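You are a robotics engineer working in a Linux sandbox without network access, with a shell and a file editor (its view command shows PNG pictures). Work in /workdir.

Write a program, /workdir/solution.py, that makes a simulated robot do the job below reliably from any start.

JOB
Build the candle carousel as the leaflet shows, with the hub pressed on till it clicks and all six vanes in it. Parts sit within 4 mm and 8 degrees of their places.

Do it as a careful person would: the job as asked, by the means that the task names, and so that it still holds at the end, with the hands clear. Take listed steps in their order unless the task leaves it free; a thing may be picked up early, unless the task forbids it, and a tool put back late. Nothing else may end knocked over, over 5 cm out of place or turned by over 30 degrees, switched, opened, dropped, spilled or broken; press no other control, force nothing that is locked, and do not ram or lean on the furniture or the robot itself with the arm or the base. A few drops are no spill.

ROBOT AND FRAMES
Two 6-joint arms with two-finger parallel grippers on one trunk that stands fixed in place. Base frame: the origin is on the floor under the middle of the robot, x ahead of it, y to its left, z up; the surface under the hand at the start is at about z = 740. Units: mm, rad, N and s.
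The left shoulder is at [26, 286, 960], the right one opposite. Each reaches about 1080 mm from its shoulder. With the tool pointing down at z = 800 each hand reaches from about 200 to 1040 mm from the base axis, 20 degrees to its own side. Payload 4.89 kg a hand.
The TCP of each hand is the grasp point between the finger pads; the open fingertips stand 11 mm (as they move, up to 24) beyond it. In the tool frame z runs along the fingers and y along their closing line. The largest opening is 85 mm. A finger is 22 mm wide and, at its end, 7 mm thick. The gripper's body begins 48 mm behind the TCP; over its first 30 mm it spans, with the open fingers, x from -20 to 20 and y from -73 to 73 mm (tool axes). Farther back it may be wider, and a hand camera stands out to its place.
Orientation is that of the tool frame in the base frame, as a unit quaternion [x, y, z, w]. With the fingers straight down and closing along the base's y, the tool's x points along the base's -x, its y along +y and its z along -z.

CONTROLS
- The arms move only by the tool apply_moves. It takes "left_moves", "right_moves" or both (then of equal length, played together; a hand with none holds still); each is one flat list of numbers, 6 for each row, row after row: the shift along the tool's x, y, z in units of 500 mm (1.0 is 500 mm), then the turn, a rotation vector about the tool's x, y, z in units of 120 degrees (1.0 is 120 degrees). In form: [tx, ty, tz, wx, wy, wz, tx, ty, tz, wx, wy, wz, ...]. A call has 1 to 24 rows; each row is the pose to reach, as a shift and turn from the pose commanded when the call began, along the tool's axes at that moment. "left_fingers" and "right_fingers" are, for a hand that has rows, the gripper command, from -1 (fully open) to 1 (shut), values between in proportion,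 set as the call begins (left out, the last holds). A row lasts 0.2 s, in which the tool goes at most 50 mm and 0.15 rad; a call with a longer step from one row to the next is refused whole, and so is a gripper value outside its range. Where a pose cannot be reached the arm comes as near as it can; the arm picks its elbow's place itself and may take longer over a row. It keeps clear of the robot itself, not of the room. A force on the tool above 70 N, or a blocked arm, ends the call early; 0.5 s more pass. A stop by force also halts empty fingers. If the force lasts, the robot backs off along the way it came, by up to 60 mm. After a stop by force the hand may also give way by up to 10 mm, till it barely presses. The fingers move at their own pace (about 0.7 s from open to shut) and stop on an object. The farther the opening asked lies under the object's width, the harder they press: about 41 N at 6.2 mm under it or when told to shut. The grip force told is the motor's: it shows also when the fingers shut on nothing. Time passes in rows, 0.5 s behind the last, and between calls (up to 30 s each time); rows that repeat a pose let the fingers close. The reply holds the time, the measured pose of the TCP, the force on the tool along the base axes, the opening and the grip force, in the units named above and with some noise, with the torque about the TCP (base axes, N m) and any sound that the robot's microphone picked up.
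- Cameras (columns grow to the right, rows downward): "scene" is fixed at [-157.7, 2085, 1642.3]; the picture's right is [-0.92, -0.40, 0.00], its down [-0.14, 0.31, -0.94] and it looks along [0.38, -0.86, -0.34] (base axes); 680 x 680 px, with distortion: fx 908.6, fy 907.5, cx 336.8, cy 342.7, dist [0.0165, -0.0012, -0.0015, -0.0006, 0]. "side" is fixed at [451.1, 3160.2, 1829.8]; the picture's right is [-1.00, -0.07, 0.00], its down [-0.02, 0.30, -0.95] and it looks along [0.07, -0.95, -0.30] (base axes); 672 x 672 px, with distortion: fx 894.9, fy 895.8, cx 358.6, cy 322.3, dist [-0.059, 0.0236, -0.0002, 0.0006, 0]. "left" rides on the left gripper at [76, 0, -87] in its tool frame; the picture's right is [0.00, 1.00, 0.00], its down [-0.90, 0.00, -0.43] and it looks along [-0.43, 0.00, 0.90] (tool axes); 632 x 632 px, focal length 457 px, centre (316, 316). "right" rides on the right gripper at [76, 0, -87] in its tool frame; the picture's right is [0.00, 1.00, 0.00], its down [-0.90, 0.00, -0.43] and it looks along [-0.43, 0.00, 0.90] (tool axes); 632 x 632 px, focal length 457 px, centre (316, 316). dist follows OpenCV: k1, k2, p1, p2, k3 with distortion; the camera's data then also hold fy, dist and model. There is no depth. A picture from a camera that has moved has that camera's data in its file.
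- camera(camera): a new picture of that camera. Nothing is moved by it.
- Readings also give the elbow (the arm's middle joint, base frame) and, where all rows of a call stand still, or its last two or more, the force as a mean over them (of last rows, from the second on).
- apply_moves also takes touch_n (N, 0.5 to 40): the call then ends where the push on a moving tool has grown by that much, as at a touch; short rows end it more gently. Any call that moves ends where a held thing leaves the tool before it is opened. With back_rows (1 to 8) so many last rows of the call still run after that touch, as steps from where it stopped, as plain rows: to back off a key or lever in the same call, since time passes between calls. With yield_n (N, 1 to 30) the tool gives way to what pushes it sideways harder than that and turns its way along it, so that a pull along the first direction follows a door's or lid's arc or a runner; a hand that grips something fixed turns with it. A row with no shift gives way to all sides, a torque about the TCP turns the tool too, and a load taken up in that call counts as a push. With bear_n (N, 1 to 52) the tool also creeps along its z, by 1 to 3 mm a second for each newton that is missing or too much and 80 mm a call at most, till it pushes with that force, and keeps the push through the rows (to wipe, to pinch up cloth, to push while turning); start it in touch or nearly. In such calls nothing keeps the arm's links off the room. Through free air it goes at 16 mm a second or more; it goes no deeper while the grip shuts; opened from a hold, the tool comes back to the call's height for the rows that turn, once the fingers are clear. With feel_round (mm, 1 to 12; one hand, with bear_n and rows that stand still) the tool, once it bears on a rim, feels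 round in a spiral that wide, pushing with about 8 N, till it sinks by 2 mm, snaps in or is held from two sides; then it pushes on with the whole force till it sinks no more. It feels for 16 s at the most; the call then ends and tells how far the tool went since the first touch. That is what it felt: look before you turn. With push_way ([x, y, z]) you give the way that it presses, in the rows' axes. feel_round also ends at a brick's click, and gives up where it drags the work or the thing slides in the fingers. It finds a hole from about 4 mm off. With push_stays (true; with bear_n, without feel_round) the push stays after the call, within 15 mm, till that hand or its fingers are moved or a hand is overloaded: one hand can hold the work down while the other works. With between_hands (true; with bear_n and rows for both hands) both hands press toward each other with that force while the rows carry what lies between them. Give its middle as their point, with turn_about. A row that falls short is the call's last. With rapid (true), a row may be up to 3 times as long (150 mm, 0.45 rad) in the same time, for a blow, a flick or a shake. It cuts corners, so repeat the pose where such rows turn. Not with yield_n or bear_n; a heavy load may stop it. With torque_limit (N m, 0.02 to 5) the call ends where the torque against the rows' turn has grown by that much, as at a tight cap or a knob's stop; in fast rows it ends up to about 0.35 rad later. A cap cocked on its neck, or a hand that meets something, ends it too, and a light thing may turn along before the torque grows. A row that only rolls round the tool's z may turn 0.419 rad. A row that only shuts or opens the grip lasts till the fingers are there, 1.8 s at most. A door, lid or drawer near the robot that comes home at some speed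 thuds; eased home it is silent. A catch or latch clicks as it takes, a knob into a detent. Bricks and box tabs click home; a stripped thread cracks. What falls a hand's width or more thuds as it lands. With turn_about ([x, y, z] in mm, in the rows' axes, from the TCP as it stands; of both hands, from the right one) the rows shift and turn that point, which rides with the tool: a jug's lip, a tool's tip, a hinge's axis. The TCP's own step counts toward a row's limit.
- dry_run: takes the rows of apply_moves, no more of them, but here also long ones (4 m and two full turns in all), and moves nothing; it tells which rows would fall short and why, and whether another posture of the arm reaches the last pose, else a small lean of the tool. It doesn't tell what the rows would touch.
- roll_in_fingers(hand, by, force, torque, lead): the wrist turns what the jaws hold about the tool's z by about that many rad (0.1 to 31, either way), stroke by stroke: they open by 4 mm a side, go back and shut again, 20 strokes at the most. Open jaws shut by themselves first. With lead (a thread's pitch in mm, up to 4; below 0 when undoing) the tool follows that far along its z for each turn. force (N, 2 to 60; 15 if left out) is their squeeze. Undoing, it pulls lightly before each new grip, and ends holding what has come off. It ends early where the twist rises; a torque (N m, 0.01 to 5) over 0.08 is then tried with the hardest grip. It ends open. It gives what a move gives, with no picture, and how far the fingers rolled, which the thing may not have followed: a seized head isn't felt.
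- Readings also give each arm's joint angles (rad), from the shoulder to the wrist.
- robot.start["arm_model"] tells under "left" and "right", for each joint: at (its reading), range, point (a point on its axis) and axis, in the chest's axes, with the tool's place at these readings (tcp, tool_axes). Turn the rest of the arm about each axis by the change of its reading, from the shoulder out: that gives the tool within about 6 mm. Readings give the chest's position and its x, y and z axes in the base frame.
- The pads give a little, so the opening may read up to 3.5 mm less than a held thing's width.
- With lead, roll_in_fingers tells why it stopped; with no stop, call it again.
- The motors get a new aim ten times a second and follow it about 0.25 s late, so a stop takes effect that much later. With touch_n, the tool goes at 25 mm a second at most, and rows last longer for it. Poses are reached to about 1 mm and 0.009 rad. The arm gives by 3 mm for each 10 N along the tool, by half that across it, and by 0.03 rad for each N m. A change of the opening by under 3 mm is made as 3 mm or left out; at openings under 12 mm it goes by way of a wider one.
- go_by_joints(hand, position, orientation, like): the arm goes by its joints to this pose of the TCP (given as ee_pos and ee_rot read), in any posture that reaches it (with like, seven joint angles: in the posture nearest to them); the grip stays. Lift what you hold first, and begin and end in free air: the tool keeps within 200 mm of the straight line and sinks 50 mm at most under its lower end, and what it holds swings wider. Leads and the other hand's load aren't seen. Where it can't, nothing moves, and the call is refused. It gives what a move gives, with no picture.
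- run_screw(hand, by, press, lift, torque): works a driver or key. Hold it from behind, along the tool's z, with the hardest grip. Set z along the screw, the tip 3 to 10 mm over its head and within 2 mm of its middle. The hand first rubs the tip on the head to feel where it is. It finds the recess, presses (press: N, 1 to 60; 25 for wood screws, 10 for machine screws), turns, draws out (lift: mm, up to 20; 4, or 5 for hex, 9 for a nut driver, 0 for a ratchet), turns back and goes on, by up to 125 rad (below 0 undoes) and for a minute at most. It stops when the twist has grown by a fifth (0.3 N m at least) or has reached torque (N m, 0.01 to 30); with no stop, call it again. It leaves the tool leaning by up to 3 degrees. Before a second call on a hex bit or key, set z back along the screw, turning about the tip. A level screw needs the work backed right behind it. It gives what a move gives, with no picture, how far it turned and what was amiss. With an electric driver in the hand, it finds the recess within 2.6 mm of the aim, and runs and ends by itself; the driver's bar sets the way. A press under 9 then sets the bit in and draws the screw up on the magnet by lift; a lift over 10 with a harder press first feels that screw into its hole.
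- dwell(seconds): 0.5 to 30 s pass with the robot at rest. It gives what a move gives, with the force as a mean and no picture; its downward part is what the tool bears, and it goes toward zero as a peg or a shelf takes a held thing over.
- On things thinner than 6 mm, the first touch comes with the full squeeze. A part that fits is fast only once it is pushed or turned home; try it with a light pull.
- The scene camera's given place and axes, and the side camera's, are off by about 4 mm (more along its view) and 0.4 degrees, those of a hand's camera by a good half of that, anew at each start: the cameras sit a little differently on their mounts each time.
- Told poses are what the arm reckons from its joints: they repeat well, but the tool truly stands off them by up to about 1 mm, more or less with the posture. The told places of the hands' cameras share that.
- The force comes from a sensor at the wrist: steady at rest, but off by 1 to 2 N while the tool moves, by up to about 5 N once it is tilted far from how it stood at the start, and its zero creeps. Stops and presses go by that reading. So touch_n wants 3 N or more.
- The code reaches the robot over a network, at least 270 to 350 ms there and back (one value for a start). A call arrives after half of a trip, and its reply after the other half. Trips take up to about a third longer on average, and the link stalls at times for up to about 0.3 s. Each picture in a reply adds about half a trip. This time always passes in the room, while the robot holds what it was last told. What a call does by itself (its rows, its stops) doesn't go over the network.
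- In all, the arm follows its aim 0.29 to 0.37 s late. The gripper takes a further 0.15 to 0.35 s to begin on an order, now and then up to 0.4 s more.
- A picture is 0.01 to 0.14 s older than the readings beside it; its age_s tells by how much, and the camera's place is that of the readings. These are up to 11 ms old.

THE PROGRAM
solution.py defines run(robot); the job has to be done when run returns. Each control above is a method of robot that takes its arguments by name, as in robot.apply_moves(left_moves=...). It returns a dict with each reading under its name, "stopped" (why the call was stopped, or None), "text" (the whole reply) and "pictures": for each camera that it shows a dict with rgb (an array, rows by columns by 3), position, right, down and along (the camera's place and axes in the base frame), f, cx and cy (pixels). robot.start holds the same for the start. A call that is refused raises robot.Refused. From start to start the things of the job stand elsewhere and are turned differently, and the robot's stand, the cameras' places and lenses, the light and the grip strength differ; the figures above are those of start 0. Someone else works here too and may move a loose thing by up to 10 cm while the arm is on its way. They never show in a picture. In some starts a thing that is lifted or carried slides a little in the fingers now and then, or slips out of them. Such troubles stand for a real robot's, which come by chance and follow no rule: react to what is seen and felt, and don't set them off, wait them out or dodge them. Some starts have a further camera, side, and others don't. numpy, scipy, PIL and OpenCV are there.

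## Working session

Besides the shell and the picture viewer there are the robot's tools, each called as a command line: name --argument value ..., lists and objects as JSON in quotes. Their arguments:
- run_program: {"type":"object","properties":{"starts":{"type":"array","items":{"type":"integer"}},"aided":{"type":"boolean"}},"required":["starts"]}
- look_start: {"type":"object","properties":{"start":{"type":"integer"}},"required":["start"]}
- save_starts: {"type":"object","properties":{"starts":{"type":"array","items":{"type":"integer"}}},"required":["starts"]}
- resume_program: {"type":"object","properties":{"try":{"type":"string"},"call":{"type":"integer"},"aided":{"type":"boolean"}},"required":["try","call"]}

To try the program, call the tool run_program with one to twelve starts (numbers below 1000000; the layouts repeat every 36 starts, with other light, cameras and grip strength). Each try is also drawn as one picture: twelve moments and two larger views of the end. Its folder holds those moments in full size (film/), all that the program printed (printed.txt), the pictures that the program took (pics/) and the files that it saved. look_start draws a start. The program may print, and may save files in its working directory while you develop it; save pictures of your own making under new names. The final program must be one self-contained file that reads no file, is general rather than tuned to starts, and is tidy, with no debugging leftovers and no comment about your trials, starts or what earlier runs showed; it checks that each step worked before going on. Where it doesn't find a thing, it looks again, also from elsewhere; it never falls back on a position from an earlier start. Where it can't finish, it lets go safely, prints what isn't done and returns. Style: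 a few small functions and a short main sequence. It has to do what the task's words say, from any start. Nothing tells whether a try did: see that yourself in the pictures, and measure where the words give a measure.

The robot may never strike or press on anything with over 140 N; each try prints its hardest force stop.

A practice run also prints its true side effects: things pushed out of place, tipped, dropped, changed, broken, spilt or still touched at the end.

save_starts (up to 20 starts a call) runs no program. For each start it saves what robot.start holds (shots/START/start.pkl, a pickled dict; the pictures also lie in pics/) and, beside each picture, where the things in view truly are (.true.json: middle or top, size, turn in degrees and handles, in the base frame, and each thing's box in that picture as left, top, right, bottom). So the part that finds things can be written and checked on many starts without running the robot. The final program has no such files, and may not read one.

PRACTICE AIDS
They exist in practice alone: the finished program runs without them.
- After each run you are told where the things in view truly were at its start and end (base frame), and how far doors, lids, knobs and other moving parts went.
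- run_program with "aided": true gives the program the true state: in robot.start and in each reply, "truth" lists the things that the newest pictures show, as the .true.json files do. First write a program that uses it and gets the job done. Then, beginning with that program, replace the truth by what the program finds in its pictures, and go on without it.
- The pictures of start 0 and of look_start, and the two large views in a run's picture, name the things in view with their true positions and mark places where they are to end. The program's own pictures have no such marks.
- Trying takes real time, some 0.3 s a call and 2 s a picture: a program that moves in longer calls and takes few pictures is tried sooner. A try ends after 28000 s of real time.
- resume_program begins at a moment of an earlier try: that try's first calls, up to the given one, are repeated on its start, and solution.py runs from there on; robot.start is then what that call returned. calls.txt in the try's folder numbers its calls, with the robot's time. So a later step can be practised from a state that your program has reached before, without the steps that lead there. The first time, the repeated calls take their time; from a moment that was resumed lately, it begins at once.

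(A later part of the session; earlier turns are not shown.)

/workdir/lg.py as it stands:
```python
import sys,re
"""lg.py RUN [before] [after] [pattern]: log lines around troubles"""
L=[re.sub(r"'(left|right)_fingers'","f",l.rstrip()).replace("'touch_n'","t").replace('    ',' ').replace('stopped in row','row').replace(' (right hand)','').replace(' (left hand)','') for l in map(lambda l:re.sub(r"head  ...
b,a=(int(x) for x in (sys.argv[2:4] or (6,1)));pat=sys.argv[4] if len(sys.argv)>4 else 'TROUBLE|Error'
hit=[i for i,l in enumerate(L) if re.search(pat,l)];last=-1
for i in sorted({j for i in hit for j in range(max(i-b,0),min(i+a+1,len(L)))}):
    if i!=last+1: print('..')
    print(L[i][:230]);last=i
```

View /workdir/runs/015_start4/film.png

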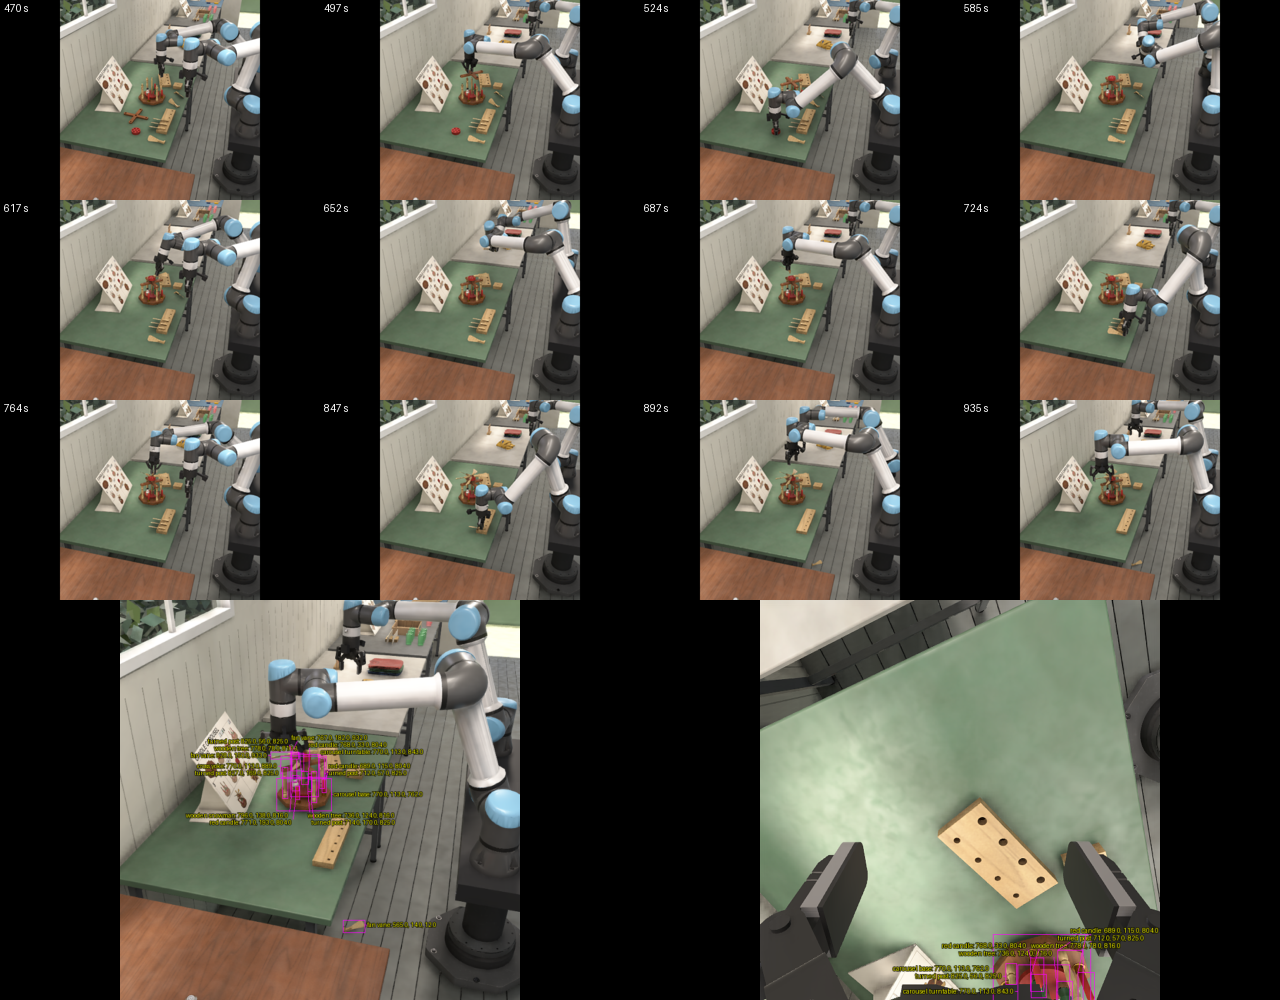

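```bash
cd /workdir && python3 lg.py 015_start4 0 600 "install" | grep -v " err " | cut -c1-200 | sed -n '150,400p' | grep -v "fit#.* vane 0.[5678].* d (-\?0.[0-2] -\?0.[0-2] -\?0.[0-2] " | grep -v "fit#.* hub 0.[678]" 
```

```text
[116 773s] mv r 24  (443.3 -553.8 1108.7) F(0.7 0.1 -0.3) gap 26.1
[117 775s] mv r 4  (420.5 -559.7 1099.9) F(0.8 0.0 -0.3) gap 26.1
[118 779s] mv l 14 {f: 0.39} (587.8 407.9 852.3) F(0.3 0.1 0.4) gap 26.1
[119 779s]   fit#66 vane 0.66  d (0.7 -0.4 -0.3 1.3 -0.2 -0.0) at (571.1 404.1 761.6 -3.6 -0.8 -0.3)
[120 783s] mv l 3 {t: 5} (588.5 406.0 793.8) F(-0.6 0.1 0.4) gap 26.1
[121 785s] mv l 1 {f: 1.0} (588.5 406.0 793.9) F(-0.1 -0.4 0.2) gap 12.0
[122 787s] mv l 4  (588.9 406.3 853.4) F(0.3 -0.1 -0.8) gap 12.0
[123 787s]   fit#67 vane 0.58  d (0.5 -0.8 0.5 -0.3 0.5 0.3) at (570.8 404.3 821.8 -3.4 -0.2 -0.7)
[124 793s] mv l 22  (766.3 149.6 1003.9) F(0.7 0.2 0.3) gap 12.0
[126 795s] mv l 1 {t: 5} (768.7 151.7 986.3) F(0.3 0.0 0.0) gap 12.0
[128 797s] mv l 1 {t: 5} (768.4 152.5 981.0) F(0.2 0.3 0.1) gap 12.0
[130 801s] mv l 9 {t: 5} (768.5 152.5 963.2) F(0.4 0.4 1.4) gap 12.0 STOP row 9: touch
[131 802s] mv l 1 {f: 0.39} (768.5 152.5 963.2) F(0.4 0.3 0.0) gap 26.1
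[132 804s] mv l 2  (767.7 152.5 1023.3) F(0.2 -0.1 0.0) gap 26.1
[133 804s]   fit#75 vane 0.62  d (-0.0 0.4 -1.2 -1.9 0.7 -0.0) at (769.6 134.8 932.7 0.6 2.6 92.3)
[133 804s] == install ('vane',)
[133 804s] plan vane (570.3 450.3 762.4 -4.8 -0.6 -0.1) 0.3s left w12 (18 0 31 180 0 180) cost 3.2; left w12 (18 0 31 180 0 180) cost 4.0;
[134 810s] mv l 19 {f: 0.39} (589.3 451.9 851.9) F(0.2 0.0 0.5) gap 26.1
[135 810s]   fit#76 vane 0.68  d (0.4 -0.2 -0.3 0.7 -0.4 -0.1) at (570.7 450.2 761.7 -4.1 -1.0 -0.2)
[136 814s] mv l 3 {t: 5} (587.5 452.0 793.1) F(0.2 -0.1 0.5) gap 26.1
[137 816s] mv l 1 {f: 1.0} (587.5 452.0 793.1) F(0.1 -0.3 0.6) gap 12.0
[138 818s] mv l 4  (587.7 452.2 853.0) F(1.0 -0.2 0.1) gap 12.0
[139 818s]   fit#77 vane 0.59  d (-0.4 -0.8 -0.3 -1.0 0.4 0.2) at (570.9 450.3 822.1 -3.0 -0.8 -0.5)
[140 823s] mv l 18  (801.4 134.7 1002.0) F(0.4 0.3 0.5) gap 12.0
[142 825s] mv l 1 {t: 5} (801.4 134.1 985.7) F(0.5 0.2 0.5) gap 12.0
[144 827s] mv l 1 {t: 5} (801.4 133.7 980.2) F(0.0 -0.1 0.2) gap 12.0
[146 831s] mv l 9 {t: 5} (801.2 133.9 963.2) F(0.6 0.0 1.3) gap 12.0 STOP row 9: touch
[147 832s] mv l 1 {f: 0.39} (801.2 133.9 963.2) F(0.4 0.3 0.2) gap 26.1
[148 834s] mv l 2  (800.9 133.9 1023.2) F(-0.1 0.2 0.0) gap 26.1
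[149 834s]   fit#85 vane 0.53  d (-2.6 -0.9 0.1 0.2 -0.9 0.6) at (784.9 123.0 932.0 -0.6 -0.6 32.8)
[149 834s] == install ('vane',)
[149 834s] plan vane (570.3 496.1 762.2 -5.1 -0.9 0.0) 0.3s left w12 (18 -0 31 180 0 -0) cost 5.4; left w12 (18 -0 31 180 0 -0) cost 3.7;
[150 840s] mv l 24 {f: 0.39} (587.0 498.6 894.5) F(0.4 0.0 0.4) gap 26.1
[151 842s] mv l 1 {f: 0.39} (587.3 498.5 853.4) F(-0.1 0.8 0.0) gap 26.1
[152 842s]   fit#86 vane 0.61  d (-0.1 0.9 -0.3 -0.2 -0.3 0.2) at (570.2 496.9 761.7 -5.3 -1.2 0.3)
[153 846s] mv l 3 {t: 5} (587.7 498.9 792.8) F(0.7 -0.6 1.0) gap 26.1
[154 847s] mv l 1 {f: 1.0} (587.6 498.9 792.8) F(0.6 -0.5 1.2) gap 12.0
[155 849s] mv l 4  (587.3 498.8 853.1) F(0.5 -0.1 -0.2) gap 12.0
[156 849s]   fit#87 vane 0.60  d (-0.1 -0.6 -0.1 1.2 -0.6 0.0) at (569.8 497.2 821.8 -4.2 -0.4 -0.0)
[157 856s] mv l 24  (722.5 264.3 1042.2) F(0.2 0.4 -0.2) gap 12.0
[158 859s] mv l 11  (737.1 131.6 1002.2) F(0.0 0.3 -0.2) gap 12.0
[159 859s] TROUBLE the hub is not where it was
[159 859s]   fit#89 hub 0.27 LOW d (-0.7 -0.1 -0.0 0.2 0.0 1.0) at (769.6 113.7 914.6 -0.2 -0.1 -26.8)
[161 864s] mv l 12  (495.9 125.8 948.5) F(0.4 0.3 0.9) gap 12.0
[162 872s] mv l 5 {t: 4} (497.3 126.4 784.6) F(0.7 0.0 0.4) gap 12.0 STOP row 5: touch
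[163 874s] mv l 1 {f: 0.39} (497.2 126.4 784.9) F(0.7 0.2 0.1) gap 26.1  heard: thud, thud
[164 875s] mv l 2  (496.7 126.5 844.7) F(0.4 0.0 0.0) gap 26.1
[165 877s] mv lr 7  (495.9 126.3 1085.5) F(0.3 0.1 -0.3) gap 26.1
[166 881s] mv lr 12 {f: -1.0, f: -1.0} (467.6 164.8 1084.9) F(0.5 -0.1 0.0) gap 84.9
[169 884s] mv lr 9 {f: -1.0, f: -1.0} (467.0 464.6 1085.3) F(0.9 -0.5 0.2) gap 84.9
[172 888s] mv lr 8 {f: -1.0, f: -1.0} (747.7 465.6 1083.4) F(0.3 0.1 0.1) gap 84.9
[175 892s] mv lr 8 {f: -1.0, f: -1.0} (745.8 164.5 1083.4) F(0.6 0.2 0.6) gap 84.9
[178 896s] mv lr 13 {f: -1.0, f: -1.0} (687.4 235.3 1085.4) F(1.6 0.2 0.5) gap 84.9
[181 900s] mv lr 7 {f: -1.0, f: -1.0} (687.5 494.3 1084.4) F(0.8 -0.6 0.1) gap 84.9
[183 900s] found 24 done 19 [] ['vane'] (0.8 1.1 2.1 1.8 0.6 3.6) (-2.1 1.6 -2.3 1.0 -0.3 2.8)
[183 900s] == install ('vane',)
[183 900s] TROUBLE no way was found to fetch a vane
[184 910s] mv lr 2  (687.6 494.0 1084.3) F(0.9 -0.5 -0.1) gap 84.9
[185 915s] mv lr 18 {f: -1.0, f: -1.0} (502.5 128.3 1084.6) F(1.1 0.1 0.6) gap 84.9
[188 919s] mv lr 9 {f: -1.0, f: -1.0} (502.1 426.5 1083.6) F(0.7 -0.9 0.2) gap 84.9
[191 922s] mv lr 8 {f: -1.0, f: -1.0} (783.4 426.3 1085.4) F(0.6 0.0 0.1) gap 84.9
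[194 926s] mv lr 8 {f: -1.0, f: -1.0} (782.7 127.1 1084.2) F(0.5 0.6 -0.3) gap 84.9
[197 931s] mv lr 13 {f: -1.0, f: -1.0} (723.2 197.0 1084.3) F(1.0 0.0 0.5) gap 84.9
[200 934s] mv lr 7 {f: -1.0, f: -1.0} (724.2 457.2 1085.6) F(1.3 0.1 0.1) gap 84.9
[202 934s] found 24 done 19 [] ['vane'] (0.8 1.1 2.1 1.8 0.6 3.6) (-2.1 1.6 -2.3 1.0 -0.3 2.8)
[202 934s] == install ('vane',)
[202 934s] TROUBLE no way was found to fetch a vane
```

```bash
cd /workdir && ls && wc -l src/*.py && cat opt.json && ls runs
```

```text
__pycache__
build.sh
cal005.npy
calib0.py
dev.py
dev_solution.py
dims.py
ed.py
explib.py
fits.py
lg.py
mont.py
montage.py
opt.json
pics
rect.py
runs
shots
solution.py
src
st.py
start0
t_colour.py
t_dbg.py
t_fig.py
t_find.py
t_hub.py
t_lab.py
t_leaf.py
t_models.py
t_off.py
t_plan.py
t_route.py
t_show.py
t_sim.py
t_top.py
v
wrap.py
   78 src/a_geom.py
  205 src/b_shapes.py
  225 src/c_vision.py
  206 src/d_search.py
  148 src/e_robot.py
  241 src/f_plan.py
  335 src/g_work.py
 1438 total
{"troubles":2,"resume":"/workdir/runs/014_start4/state277.pkl"}
003_start0
004_start0
005_start0
006_start0
006_start36
007_start0
007_start1
007_start10
007_start11
007_start2
007_start3
007_start4
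007_start5
007_start6
007_start7
007_start8
007_start9
008_start12
008_start13
008_start14
008_start15
008_start16
008_start17
008_start18
008_start19
008_start20
008_start21
008_start22
008_start23
009_start24
009_start25
009_start26
009_start27
009_start28
009_start29
009_start30
009_start31
009_start32
009_start33
009_start34
009_start35
010_start0
011_start0
012_start0
013_start1
013_start2
013_start3
013_start4
014_start4
015_start4
```

```bash
cd /workdir && cat src/g_work.py
```

```text
# ---------------------------------------------------------------- looking around

SURVEY = [(500, 150, 0), (500, 450, 0), (780, 450, 0), (780, 150, 0), (720, 220, 90), (720, 480, 90)]
SURVEY_HEIGHT, PARKED, FARTHEST_BASE = 1085, (420, 560, 1100), 880
# How far a fit may move a thing, in mm and degrees.
RESTING, GRIPPED, SLID = (3, 3, 0.7, 1, 1, 4), (1.5, 1.5, 0.05, 1, 3, 1), (1, 1, 3, 1, 5, 1)
HOLDING = {"base": (2, 2, 0.3, 0.1, 0.1, 1), "turntable": (1.5, 1.5, 0.3, 0.3, 0.3, 6), "hub": (2, 2, 0.3, 1, 1, 6)}


def travel(bench, hand, goal, gap=None):
    stopped = bench.play({hand: route(hand, goal, gap or hand.gap, bench.around(hand, hand.load))}, gap)
    if stopped or offset(hand.at, goal) > 4:
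        raise Trouble(f"the {hand.side} hand did not arrive ({stopped})")


def park(bench, hand):
    if offset(hand.at, hand.downward(*PARKED)) > 10:
        travel(bench, hand, hand.downward(*PARKED))


def survey(bench, variant):
    """Pictures of the whole table from both hands; each variant takes them from other spots."""
    views, aside = [], (variant > 0) * apply(turn("z", 137 * variant), (45, 0, 0))
    bench.play({hand: sum(hand.climb(hand.at, SURVEY_HEIGHT), []) for hand in bench.hands})
    for x, outward, yaw in SURVEY:
        spot = x + aside[0], outward + aside[1] / 2, SURVEY_HEIGHT, yaw + aside[1] / 2
        bench.play({hand: hand.sweep([hand.posture(hand.at), hand.posture(hand.downward(*spot))])
                    for hand in bench.hands}, 85)
        views += [bench.look(hand) for hand in bench.hands]
    return views


def look_around(bench, variant):
    """Forgets the things that are no longer where they were, and looks for all that are missing."""
    views, things = survey(bench, variant), bench.things
    if not things:
        take_stock(["leaflet"], views, things, FAR_SIDE)
        take_stock(["base", "rack", "tray", "yoke"], views, things)
        calibrate(bench.hands, of_kind(things, "base", "rack", "tray", "yoke"), views)
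    for thing in list(things):
        if thing in things and not is_there(thing, views, things):
            for lost in [thing] + riders(thing, things):
                things.remove(lost)
    take_stock(list(KINDS)[1:], views, things)
    for part in (part for kind in SEATS for part in of_kind(things, kind) if not part.done):
        for place in free_places(part.kind, things):
            if sits_in(part, place) and (place.holder.done or place.holder.kind == "base"):
                part.pass_to(place.holder)
                part.done = True


def check_on(bench, thing, view, spread, frame=None):
    """Fits a thing anew in a close view. A hub in plain view is tried at other turns too, as it spins freely."""
    yaws = (0, 20, -20) if thing.kind == "hub" and not view.hand.load and not riders(thing, bench.things) else (0,)
    if not refit(thing, [thing.at @ turn("z", yaw) for yaw in yaws], [view], bench.around(view.hand, thing), spread, frame):
        raise Trouble(f"the {thing.kind} is not where it was")


def measure_load(bench, view):
    """Finds how the part sits in the fingers. Its distance from the camera is kept, unless it has slid or swung."""
    part, pads = view.hand.load, view.hand.at @ shift(z=14)
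    others, before = bench.around(view.hand, part), part.at
    sight = apply(inv(pads), part.centre) - apply(inv(pads), view.camera[:3, 3])
    settle(part, [view], others, GRIPPED, pads @ turn("y", heading(sight[::-2])))
    moved = offset(part.at @ inv(before) @ pads, pads) > 2.2
    if part.match > 0.4 and not moved:
        return
    fits = [(part.match - 0.05 * moved, part.at)]
    for swing, slide in itertools.product((0, 10, -10, 20, -20, 32, -32, 45, -45, 70, -70), (0, 6)):
        part.at = shift(z=-slide) @ pads @ turn("y", swing) @ inv(pads) @ before
        settle(part, [view], others, SLID, pads, reach=16)
        fits.append((part.match - 0.02 - abs(swing) / 400, part.at))
        if part.match > 0.6:
            break
    match, part.at = max(fits, key=lambda each: each[0])
    if match < 0.25:
        part.at = before
        raise Trouble(f"the {part.kind} does not show in the fingers")


# ---------------------------------------------------------------- handling

# Where to aim on one try after another, off the place as it was seen.
NUDGES = [(0, 0), (0, 0), (1, 0), (-1, 0), (0, 1), (0, -1), (0, 0)]


def move_in(bench, part, reach, approach):
    """Looks at the part from where the hand hovers and moves the open fingers around it, along the approach."""
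    hand = reach.hand
    check_on(bench, part, bench.look(hand), RESTING)
    tool = part.at @ reach.spin @ reach.grip.tool
    start = pose(0.8 * approach) @ tool
    bench.play({hand: line(hand.at, start) + line(start, tool)}, touch_n=5)
    if offset(hand.at, tool) > 3:
        bench.move(hand, start)
        raise Trouble(f"the fingers met something on their way to the {part.kind}")


def grasp(bench, part, reach, approach):
    hand, grip = reach.hand, reach.grip
    move_in(bench, part, reach, approach)
    bench.move(hand, hand.at, gap=0)
    if not -4.5 < hand.gap - grip.width < 3:
        bench.move(hand, hand.at, gap=grip.width + SPARE_GAP)
        bench.move(hand, pose(approach) @ hand.at)
        raise Trouble(f"the fingers did not shut on the {part.kind}")
    part.holder, part.local = hand, inv(reach.spin @ grip.tool)
    hand.load, hand.load_gap = part, hand.gap


def let_go(bench, hand):
    hand.load.pass_to(None)
    hand.load = None
    bench.move(hand, hand.at, gap=hand.gap + SPARE_GAP)
    bench.move(hand, shift(z=PICK_RISE) @ hand.at)


def hover_over(bench, part, reach):
    park(bench, bench.other(reach.hand))
    travel(bench, reach.hand, shift(z=PICK_RISE) @ part.at @ reach.spin @ reach.grip.tool, reach.grip.width + SPARE_GAP)


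def pick_up(bench, part, reach):
    hover_over(bench, part, reach)
    grasp(bench, part, reach, PICK_RISE * UP)
    bench.move(reach.hand, shift(z=PICK_RISE) @ reach.hand.at, step=20)
    measure_load(bench, bench.look(reach.hand))


def turn_hub(bench, vane, reach, degrees):
    """Turns the hub with the fingers loosely astride one of its vanes."""
    hand, hub = reach.hand, vane.holder
    hover_over(bench, vane, reach)
    move_in(bench, vane, reach, PICK_RISE * UP)
    bench.move(hand, hand.at, gap=reach.grip.width + 3)
    astride = inv(hub.at) @ hand.at
    bench.play({hand: [hub.at @ turn("z", yaw) @ astride for yaw in np.linspace(0, degrees, 12)]}, touch_n=6)
    hub.holder.at = hub.holder.at @ turn("z", heading((inv(hub.at) @ hand.at @ inv(astride))[:, 0]))
    bench.move(hand, hand.at, gap=reach.grip.width + SPARE_GAP)
    bench.move(hand, shift(z=PICK_RISE) @ hand.at)
    view = bench.look(hand)
    check_on(bench, hub, view, HOLDING["hub"], hub.at)
    check_on(bench, vane, view, RESTING)


def hand_over(bench, part, plan):
    giver, taker, grip = plan.pick.hand, plan.put.hand, plan.put.grip
    travel(bench, giver, plan.meeting @ inv(part.local))
    measure_load(bench, bench.look(giver))
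    back = -BACK_OFF * (part.at @ grip.tool)[:3, 2]
    travel(bench, taker, pose(back) @ part.at @ grip.tool, grip.width + SPARE_GAP)
    grasp(bench, part, plan.put, back)
    giver.load = None
    bench.move(giver, giver.at, gap=giver.gap + SPARE_GAP)
    bench.move(giver, giver.at @ shift(z=-2 * BACK_OFF))
    park(bench, giver)
    measure_load(bench, bench.look(taker))


def carry(bench, hand, places):
    """Brings the held part over one of the places. Returns how, or None if the way it is held rules them all out."""
    part = hand.load
    reach = best_put(hand, Grip(inv(part.local), hand.gap, 0), part, places, Room(bench.around(hand, part)))
    if reach:
        travel(bench, hand, shift(z=hover_height(part, reach.place)) @ seating(reach))
    return reach


def seating(reach):
    """The pose of the tool in which the part that it holds is in its place."""
    return seat(reach.place) @ reach.spin @ inv(reach.hand.load.local)


def set_down(bench, hand):
    """Puts the held part on a free spot of the table."""
    places = spare_places(hand.load.kind, bench.around(hand, hand.load))
    park(bench, bench.other(hand))
    with contextlib.suppress(Trouble):
        measure_load(bench, bench.look(hand))
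    if not carry(bench, hand, places):
        travel(bench, hand, shift(*(places[0].local - hand.load.at)[:2, 3], 950 - hand.at[2, 3]) @ hand.at)
    bench.move(hand, shift(z=TABLE - min(piece.points[:, 2].min() for piece in hand.body)) @ hand.at, touch_n=4)
    let_go(bench, hand)


def aim(bench, reach):
    """Looks at the held part and at its place. Returns the pose of the tool that seats it."""
    view, holder = bench.look(reach.hand), reach.place.holder
    measure_load(bench, view)
    check_on(bench, holder, view, HOLDING[holder.kind], holder.at)
    return seating(reach)


def lower_in(bench, reach, nudge):
    """Lowers the held part into its place, aiming anew on the way. Tells whether it got to the bottom."""
    hand, kind, tool, depth = reach.hand, reach.hand.load.kind, seating(reach), reach.place.depth
    for height in {"yoke": (48, 34, 18), "hub": (24, 19)}.get(kind, (depth + 8, depth + 3)):
        planned, tool = tool, pose(unit(tool[:3, :2].T * [1, 1, 0]).T @ nudge) @ aim(bench, reach)
        if rows_between(planned, tool, 15) > 0.6:
            return False
        if bench.move(hand, shift(z=height) @ tool, step=45 if height > depth else 2.5, touch_n=5):
            return False
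    tool = pose(unit(tool[:3, :2].T * [1, 1, 0]).T @ nudge) @ aim(bench, reach)
    bench.move(hand, shift(z=-3) @ tool, step=2.5, touch_n=5)
    return (hand.at - tool)[2, 3] < min(depth / 2, 5)


def put_in(bench, hand, places):
    part = hand.load
    for nudge in NUDGES:
        reach = carry(bench, hand, places)
        if not reach:
            break
        if lower_in(bench, reach, nudge):
            holder, at = reach.place.holder, reach.place.local @ reach.spin
            let_go(bench, hand)
            view, part.holder, part.local = bench.look(hand), holder, at
            check_on(bench, holder, view, HOLDING[holder.kind], holder.at)
            check_on(bench, part, view, RESTING)
            part.done = sits_in(part, reach.place)
            if part.done:
                return
            break
        rise = seat(reach.place)[2, 3] + hover_height(part, reach.place) - part.at[2, 3]
        bench.move(hand, shift(z=max(rise, 0)) @ hand.at, step=10)
        measure_load(bench, bench.look(hand))
    raise Trouble(f"the {part.kind} did not go into its place")


def install(bench, kinds):
    """Puts one more part of these kinds in its place, or turns the hub toward where a vane can go in."""
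    loose = [thing for thing in of_kind(bench.things, *kinds) if not thing.done]
    if found := plan_next(loose, bench.hands, bench.things):
        part, places, plan = found
        pick_up(bench, part, plan.pick)
        if plan.meeting is not None:
            hand_over(bench, part, plan)
        put_in(bench, plan.put.hand, places)
    elif "vane" in kinds and (found := plan_turn(loose, bench.hands, bench.things)):
        turn_hub(bench, *found)
    elif found := plan_lift(loose, bench.hands, bench.things):
        pick_up(bench, *found)
        raise Trouble(f"the {found[0].kind} has to be moved into the open first")
    else:
        raise Trouble(f"no way was found to fetch a {kinds[-1]}")


def reach_for(bench, kind):
    """Brings a hand over the one thing of this kind. Returns the thing and the way to grip it."""
    found = plan_lift(of_kind(bench.things, kind), bench.hands, bench.things)
    if not found:
        raise Trouble(f"no way was found to reach the {kind}")
    hover_over(bench, *found)
    return found


def draw_base_nearer(bench):
    """Slides the base a little toward the arms if its far side is out of their reach."""
    for base in of_kind(bench.things, "base"):
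        toward = min(((apply(hand.mirror, PAN_AXIS) - base.centre) * [1, 1, 0] for hand in bench.hands), key=norm)
        if norm(toward) > FARTHEST_BASE and not riders(base, bench.things):
            room = Room([thing for thing in bench.things if thing is not base], -np.inf)
            ways = [pose(apply(turn("z", yaw), 42 * unit(toward))) for yaw in (0, 15, -15, 30, -30, 45, -45)]
            way = max(ways, key=lambda way: room.distance(base.shape, way @ base.at, ROOMY))
            reach = reach_for(bench, "base")[1]
            grasp(bench, base, reach, PICK_RISE * UP)
            bench.move(reach.hand, way @ reach.hand.at, step=4, touch_n=20)
            let_go(bench, reach.hand)
            check_on(bench, base, bench.look(reach.hand), RESTING)


def press_hub_home(bench):
    """Presses on the middle of the hub with the shut fingertips, and listens for the click."""
    hub, reach = reach_for(bench, "hub")
    hand = reach.hand
    check_on(bench, hub, bench.look(hand), RESTING)
    corners = apply(hand.at, gripper(0).corners)
    tip = corners[corners[:, 2] < corners[:, 2].min() + 1.5].mean(0)
    touch = pose(apply(hub.at, 18 * UP) - tip) @ hand.at
    bench.move(hand, shift(z=12) @ touch, gap=0)
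    bench.move(hand, shift(z=-3) @ touch, step=2.5, touch_n=5)
    bench.play({hand: [hand.at] * 10}, bear_n=52, push_way=(-hand.at[2, :3]).tolist())
    bench.move(hand, shift(z=15) @ hand.at)
    bench.move(hand, shift(z=PICK_RISE) @ touch, gap=60)
    hub.at = hub.holder.at @ SEATS["hub"][1][0] @ turn("z", heading(hub.local[:, 0]))
    check_on(bench, hub, bench.look(hand), RESTING)
    if not bench.clicked:
        raise Trouble("the hub did not click")


# ---------------------------------------------------------------- the job

STEPS = [("turntable",), ("snowman", "tree"), ("candle",), ("post",), ("yoke",), ("hub",), ("vane",)]
MOST_TRIES = 6


def missing(bench, kinds=SEATS):
    """The parts of these kinds that are not in their places."""
    return [kind for kind in kinds
            for _ in range(KINDS[kind].count - sum(thing.done for thing in of_kind(bench.things, kind)))]


def free_hands(bench):
    for hand in bench.hands:
        if hand.load:
            set_down(bench, hand)


def build(bench):
    draw_base_nearer(bench)
    for kinds in STEPS:
        if "vane" in kinds and not bench.clicked:
            press_hub_home(bench)
        while missing(bench, kinds):
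            install(bench, kinds)


def run(robot):
    bench, tries = Bench(robot), collections.Counter()
    while tries[len(missing(bench))] < MOST_TRIES:
        try:
            tries[len(missing(bench))] += 1
            free_hands(bench)
            look_around(bench, sum(tries.values()) - 1)
            if not missing(bench):
                break
            build(bench)
        except (Trouble, robot.Refused) as trouble:
            print("Trying again:", trouble)
    with contextlib.suppress(Trouble, robot.Refused):
        free_hands(bench)
    for hand in bench.hands:
        with contextlib.suppress(Trouble, robot.Refused):
            park(bench, hand)
    print("Not in place: " + ", ".join(missing(bench)) if missing(bench) else "The carousel is built.")
```

```bash
cd /workdir && cat src/a_geom.py src/b_shapes.py
```

```text
"""Builds the candle carousel: turntable, figures, candles, posts, yoke, hub and vanes.

The parts are found by colour and fitted by their edges in the hand cameras. Each one is gripped in a way that
suits both where it lies and where it goes, measured again in the fingers, lowered by touch and then checked.
Lengths are in mm, forces in N; poses are 4 x 4 matrices in the robot's base frame.
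"""
import collections
import contextlib
import functools
import itertools
import re

import cv2
import numpy as np
from scipy.spatial import ConvexHull, cKDTree
from scipy.spatial.transform import Rotation

TABLE = 740.0
UP = np.array([0.0, 0.0, 1.0])
SIDES = ("left", "right")
inv, norm = np.linalg.inv, np.linalg.norm
random = np.random.default_rng(0)


# ---------------------------------------------------------------- poses

def pose(position=(0, 0, 0), axes=np.eye(3)):
    matrix = np.eye(4)
    matrix[:3, :3], matrix[:3, 3] = axes, position
    return matrix


def shift(x=0.0, y=0.0, z=0.0):
    return pose((x, y, z))


def turn(axis, degrees):
    i, j = {"x": (1, 2), "y": (2, 0), "z": (0, 1)}[axis]
    matrix, cos, sin = np.eye(4), np.cos(np.radians(degrees)), np.sin(np.radians(degrees))
    matrix[i, i], matrix[i, j], matrix[j, i], matrix[j, j] = cos, -sin, sin, cos
    return matrix


def twist(step):
    """The pose of a shift followed by a rotation vector."""
    return pose(step[:3], Rotation.from_rotvec(step[3:]).as_matrix())


def untwist(matrix):
    return np.r_[matrix[:3, 3], Rotation.from_matrix(matrix[:3, :3]).as_rotvec()]


def apply(matrix, points):
    return np.asarray(points) @ matrix[:3, :3].T + matrix[:3, 3]


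def unit(vectors):
    return vectors / (norm(vectors, axis=-1, keepdims=True) + 1e-9)


def offset(a, b):
    """How far apart two poses are."""
    return norm((a - b)[:3, 3])


def heading(vector):
    return np.degrees(np.arctan2(vector[1], vector[0]))


def angle(a, b):
    return np.degrees(np.arccos(np.clip(unit(a) @ unit(b), -1, 1)))


def around(count, radius, first=0.0):
    """Poses evenly spread on a circle, their x axes pointing outward."""
    return [turn("z", first + 360 * i / count) @ shift(radius) for i in range(count)]


# ---------------------------------------------------------------- shapes of the parts

# Shades of each colour: the logarithms of red over green, blue over green and brightness, less those of the table.
SHADES = {
    "table": [(0, 0, 0), (0.05, 0.04, 0.4), (0, 0, -0.7), (-0.07, -0.05, -0.2)],
    "green": [(-0.42, -0.3, -0.55), (-0.25, -0.18, -0.3)],
    "red": [(1.15, 0.08, -0.3), (0.7, 0.13, 0.1), (0.48, 0.14, 0.25), (1.0, -0.1, -0.5)],
    "wood": [(0.33, -0.18, 0.1), (0.26, -0.07, 0.4), (0.37, -0.3, -0.4)],
    "brown": [(0.55, -0.14, -0.1), (0.43, -0.03, 0.1), (0.58, -0.3, -0.6)],
    "brass": [(0.42, -0.6, -0.1), (0.65, -1.2, -0.8)],
    "white": [(0.17, 0.14, 0.5), (0.2, 0.08, 0.6)],
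    "black": [(0.15, 0.15, -0.6), (0.2, 0.1, -1.6)],
}
COLOURS = list(SHADES)
UNKNOWN = len(COLOURS)


def level(outline, z, at=np.eye(4)):
    return apply(at, np.c_[outline, np.full(len(outline), z)])


def circle(radius, count=None, first=0.0):
    count = count or (24 if radius < 16 else 64)
    angles = np.radians(first) + np.arange(count) * 2 * np.pi / count
    return radius * np.c_[np.cos(angles), np.sin(angles)]


def oblong(x0, x1, y0, y1):
    return np.array([[x0, y0], [x1, y0], [x1, y1], [x0, y1]], float)


def square(half):
    return oblong(-half, half, -half, half)


def lathe(colour, profile, at=np.eye(4)):
    """A turned piece from (radius, height) pairs."""
    count = len(circle(max(radius for radius, _ in profile)))
    return colour, np.array([level(circle(radius, count), z, at) for radius, z in profile])


def ball(colour, radius, z):
    return lathe(colour, circle(radius, 16, -56.25)[:6] + (0, z))


def prism(colour, outline, z0, z1, at=np.eye(4)):
    return colour, np.array([level(outline, z0, at), level(outline, z1, at)])


def mirrored(half):
    """A closed outline from its half below the x axis."""
    return np.array(half + [(x, -y) for x, y in reversed(half)], float)


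def mixed(rows):
    """The rows in an order in which any first few are an even sample of them all."""
    return rows[np.argsort(np.arange(len(rows)) * 0.618034 % 1)]


Solid = collections.namedtuple("Solid", "planes corners centre radius")


class Shape:
    """Pieces, each a colour and a stack of outlines, and the rims of the holes in them."""

    def __init__(self, pieces, holes=(), spacing=2.5):
        self.solids, edges, skin = [], [], []
        for colour, rings in pieces:
            faces = self.face_normals(rings)
            after = np.roll(rings, -1, axis=1)
            edges += [self.sample(rings, after, faces[:-1], faces[1:], spacing),
                      self.sample(rings[:-1], rings[1:], faces[1:-1], np.roll(faces[1:-1], 1, axis=1), spacing)]
            skin.append(self.cover(rings, faces, COLOURS.index(colour), 1.4 * spacing))
            self.solids += [self.convex(np.vstack(pair)) for pair in zip(rings, rings[1:])
                            if norm(pair[0].mean(0) - pair[1].mean(0)) > 0.9]
        for rim in holes:
            faces = np.tile(UP, (len(rim), 1))
            edges.append(self.sample(rim, np.roll(rim, -1, axis=0), faces, -faces, 0.6 * spacing))
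        self.edges, self.skin = mixed(np.vstack(edges)), mixed(np.vstack(skin))
        self.points, self.colours = self.skin[:, :3], self.skin[:, 6].astype(int)
        self.corners = np.vstack([solid.corners for solid in self.solids])
        self.centre = (self.corners.min(0) + self.corners.max(0)) / 2
        self.radius = norm(self.corners - self.centre, axis=1).max()

    def distance(self, points):
        """How far each point is from the shape, negative inside; beside an edge it comes out a little short."""
        return np.min([(points @ planes[:, :3].T + planes[:, 3]).max(1) for planes, *_ in self.solids], axis=0)

    @staticmethod
    def face_normals(rings):
        after = np.roll(rings, -1, axis=1)
        walls = unit(np.cross(after[1:] - rings[:-1], rings[1:] - after[:-1]))
        cap = np.broadcast_to(unit(rings[-1].mean(0) - rings[0].mean(0)), rings[:1].shape)
        return np.vstack([-cap, walls, cap])

    @staticmethod
    def sample(starts, ends, faces, others, spacing):
        """Rows of point, direction and the normals of the two faces that meet there."""
        starts, ends, faces, others = (a.reshape(-1, 3) for a in (starts, ends, faces, others))
        total = np.r_[0, np.cumsum(norm(ends - starts, axis=1))]
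        places = np.arange(spacing / 2, total[-1], spacing)
        i = np.searchsorted(total, places) - 1
        along = unit(ends - starts)[i]
        return np.hstack([starts[i] + along * (places - total[i])[:, None], along, faces[i], others[i]])

    @staticmethod
    def cover(rings, faces, colour, spacing):
        """Rows of point, normal and colour all over the surface."""
        ends = np.broadcast_to(rings.mean(1, keepdims=True), rings.shape)
        rings = np.vstack([ends[:1], rings, ends[-1:]])
        after, rows = np.roll(rings, -1, axis=1), []
        across = int(norm(after - rings, axis=2).max() / spacing) + 2
        for k in range(len(rings) - 1):
            along = int(norm(rings[k + 1] - rings[k], axis=1).max() / spacing) + 2
            s, t = np.meshgrid(np.linspace(0, 1, 2 * across)[:-1], np.linspace(0, 1, 2 * along))
            s, t = s.reshape(-1, 1, 1), t.reshape(-1, 1, 1)
            points = (1 - t) * ((1 - s) * rings[k] + s * after[k]) + t * ((1 - s) * rings[k + 1] + s * after[k + 1])
            rows.append(np.dstack([points, np.broadcast_to(faces[k], points.shape)]).reshape(-1, 6))
        rows = random.permutation(np.vstack(rows))
        rows = rows[np.unique(np.round(rows[:, :3] / spacing), axis=0, return_index=True)[1]]
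        return np.c_[rows, np.full(len(rows), colour)]

    @staticmethod
    def convex(corners):
        centre = corners.mean(0)
        planes = np.unique(ConvexHull(corners).equations.round(4), axis=0)
        return Solid(planes, corners, centre, norm(corners - centre, axis=1).max())


CUPS, POST_HOLES, POCKETS, SOCKETS = around(4, 80), around(4, 80, 45), around(3, 36), around(6, 20)
RACK_SLOTS = [shift(x, y) for x in (-28, 28) for y in (-82.5, -27.5, 27.5, 82.5)]
TRAY_SLOTS = [turn("z", yaw) @ shift(-15, y) for yaw in (0, 180) for y in range(-115, 116, 46)]
ALONG_X, ALONG_Y = (pose(axes=np.roll(np.eye(3), i, axis=0)) for i in (1, 2))
FOOT = lathe("wood", [(10.2, 0), (11, 0.8), (11, 15.5)])
YOKE_BAR = mirrored([(-93, -7), (-88, -12), (88, -12), (93, -7)])

SHAPES = {
    "base": Shape(
        [prism("brown", square(20), 0, 8), prism("brown", circle(106, 8, 22.5), 8, 28),
         lathe("brass", [(15, 28), (15, 36)])]
        + [lathe("brass", [(13.7, 28), (13.7, 29.7), (9.8, 29.7), (9.8, 44)], at) for at in CUPS],
        [level(circle(4.4), 36)] + [level(circle(7.4), 44, at) for at in CUPS]
        + [level(circle(5.4), 28, at) for at in POST_HOLES]),
    "turntable": Shape(
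        [lathe("wood", [(3, 0), (4, 1), (4, 24.5)]), lathe("red", [(55, 24.5), (55, 34.5)]),
         lathe("wood", [(6, 34.5), (6, 158), (4, 158), (4, 173), (3, 174)])],
        [level(circle(12), 34.5, at) for at in POCKETS]),
    "snowman": Shape(
        [FOOT, ball("white", 12.9, 26.6), ball("white", 9.5, 45.6), lathe("red", [(7.6, 37.2), (7.6, 39)]),
         lathe("black", [(9.5, 53.6), (9.5, 55.4), (5.9, 55.4), (5.9, 63.3), (5.2, 64)])], spacing=2.0),
    "tree": Shape([FOOT, lathe("green", [(14, 19), (8.5, 33), (12, 33), (6.3, 46), (9, 46), (0.9, 63)])], spacing=2.0),
    "candle": Shape([lathe("red", [(6.2, 0), (7, 0.8), (7, 61.5), (1.5, 69)])]),
    "post": Shape(
        [lathe("wood", [(4, 0), (5, 1), (5, 14), (9, 14), (9, 27.5), (6, 32), (8.5, 37), (6.5, 43), (8.1, 60),
                        (8.1, 83), (6.5, 100), (8.5, 106), (6, 111), (9, 115.5), (9, 129), (5, 129), (5, 142),
                        (4, 143)])]),
    "yoke": Shape(
        [prism("brown", YOKE_BAR, 0, 12, turn("z", yaw)) for yaw in (0, 90)],
        [level(circle(7), 12)] + [level(circle(6.05), 12, at) for at in CUPS]),
    "hub": Shape(
        [lathe("red", [(29, 0), (29, 18)])],
        [level(circle(4.2), 18)] + [level(square(4.3), 18, at) for at in SOCKETS]),
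    "vane": Shape(
        [prism("wood", oblong(-6, 38, -6, 6), 0, 12), prism("wood", square(4), -14, 0),
         prism("wood", mirrored([(30, -7), (95, -20), (104, -12)]), -1.2, 1.2, shift(z=6) @ turn("x", 35))],
        spacing=2.0),
    "rack": Shape([prism("wood", oblong(-48, 48, -110, 110), 0, 22)]),
    "tray": Shape([prism("wood", oblong(-35, 35, -135, 135), 0, 22)]),
    "block": Shape([prism("wood", square(35), 0, 28)], [level(circle(4.4), 28)]),
    "leaflet": Shape([prism("white", oblong(0, 297, -210, 210), -8, 0, turn("y", -60))], spacing=6.0),
}

MOUNT = shift(75.7, 0, -87.4) @ turn("y", -25.49) @ turn("z", 90)


def fingertip(gap):
    """How far the fingertips stand beyond the tool's point."""
    return np.sqrt(57.15 ** 2 - (gap / 2 - 5.3) ** 2) - 32.75


@functools.cache
def gripper(gap):
    """The fingers and the palm in the tool's frame."""
    y, z = gap / 2, fingertip(gap)
    back = [(y + 7, z - 37), (y + 14.5, z - 37), (y + 14.5, z - 7), (y + 7, z - 7)]
    links = [(10, -92), (65, -92), (65 + y / 4, -70), (y + 32, z - 45), (y + 17, z - 37), (y + 1, z - 37), (10, -48)]
    finger = [(oblong(y, y + 7, z - 37, z), 11), (back, 9), (links, 19)]
    return Shape([prism("black", oblong(-40, 40, -100, -48), -20, 20, ALONG_X)]
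                 + [prism("black", edge, -half, half, turn("z", yaw) @ ALONG_X) for edge, half in finger for yaw in (0, 180)],
                 spacing=6.0)


@functools.cache
def crate(shape):
    """The box around a shape."""
    (x0, y0, z0), (x1, y1, z1) = shape.corners.min(0), shape.corners.max(0)
    return Shape([prism("wood", oblong(x0, x1, y0, y1), z0, z1)], spacing=8.0)


HOUSING = Shape([("black", np.array([level(circle(radius, 8), z) for radius, z in ((42, -250), (42, -99), (21, -80))])),
                 prism("black", oblong(-57, -20, -19, 19), -120, -81),
                 prism("black", [(-82, 68), (-93, 100), (-116, 92), (-128, 30), (-114, 30)], -17, 17, ALONG_Y)],
                spacing=8.0)
```

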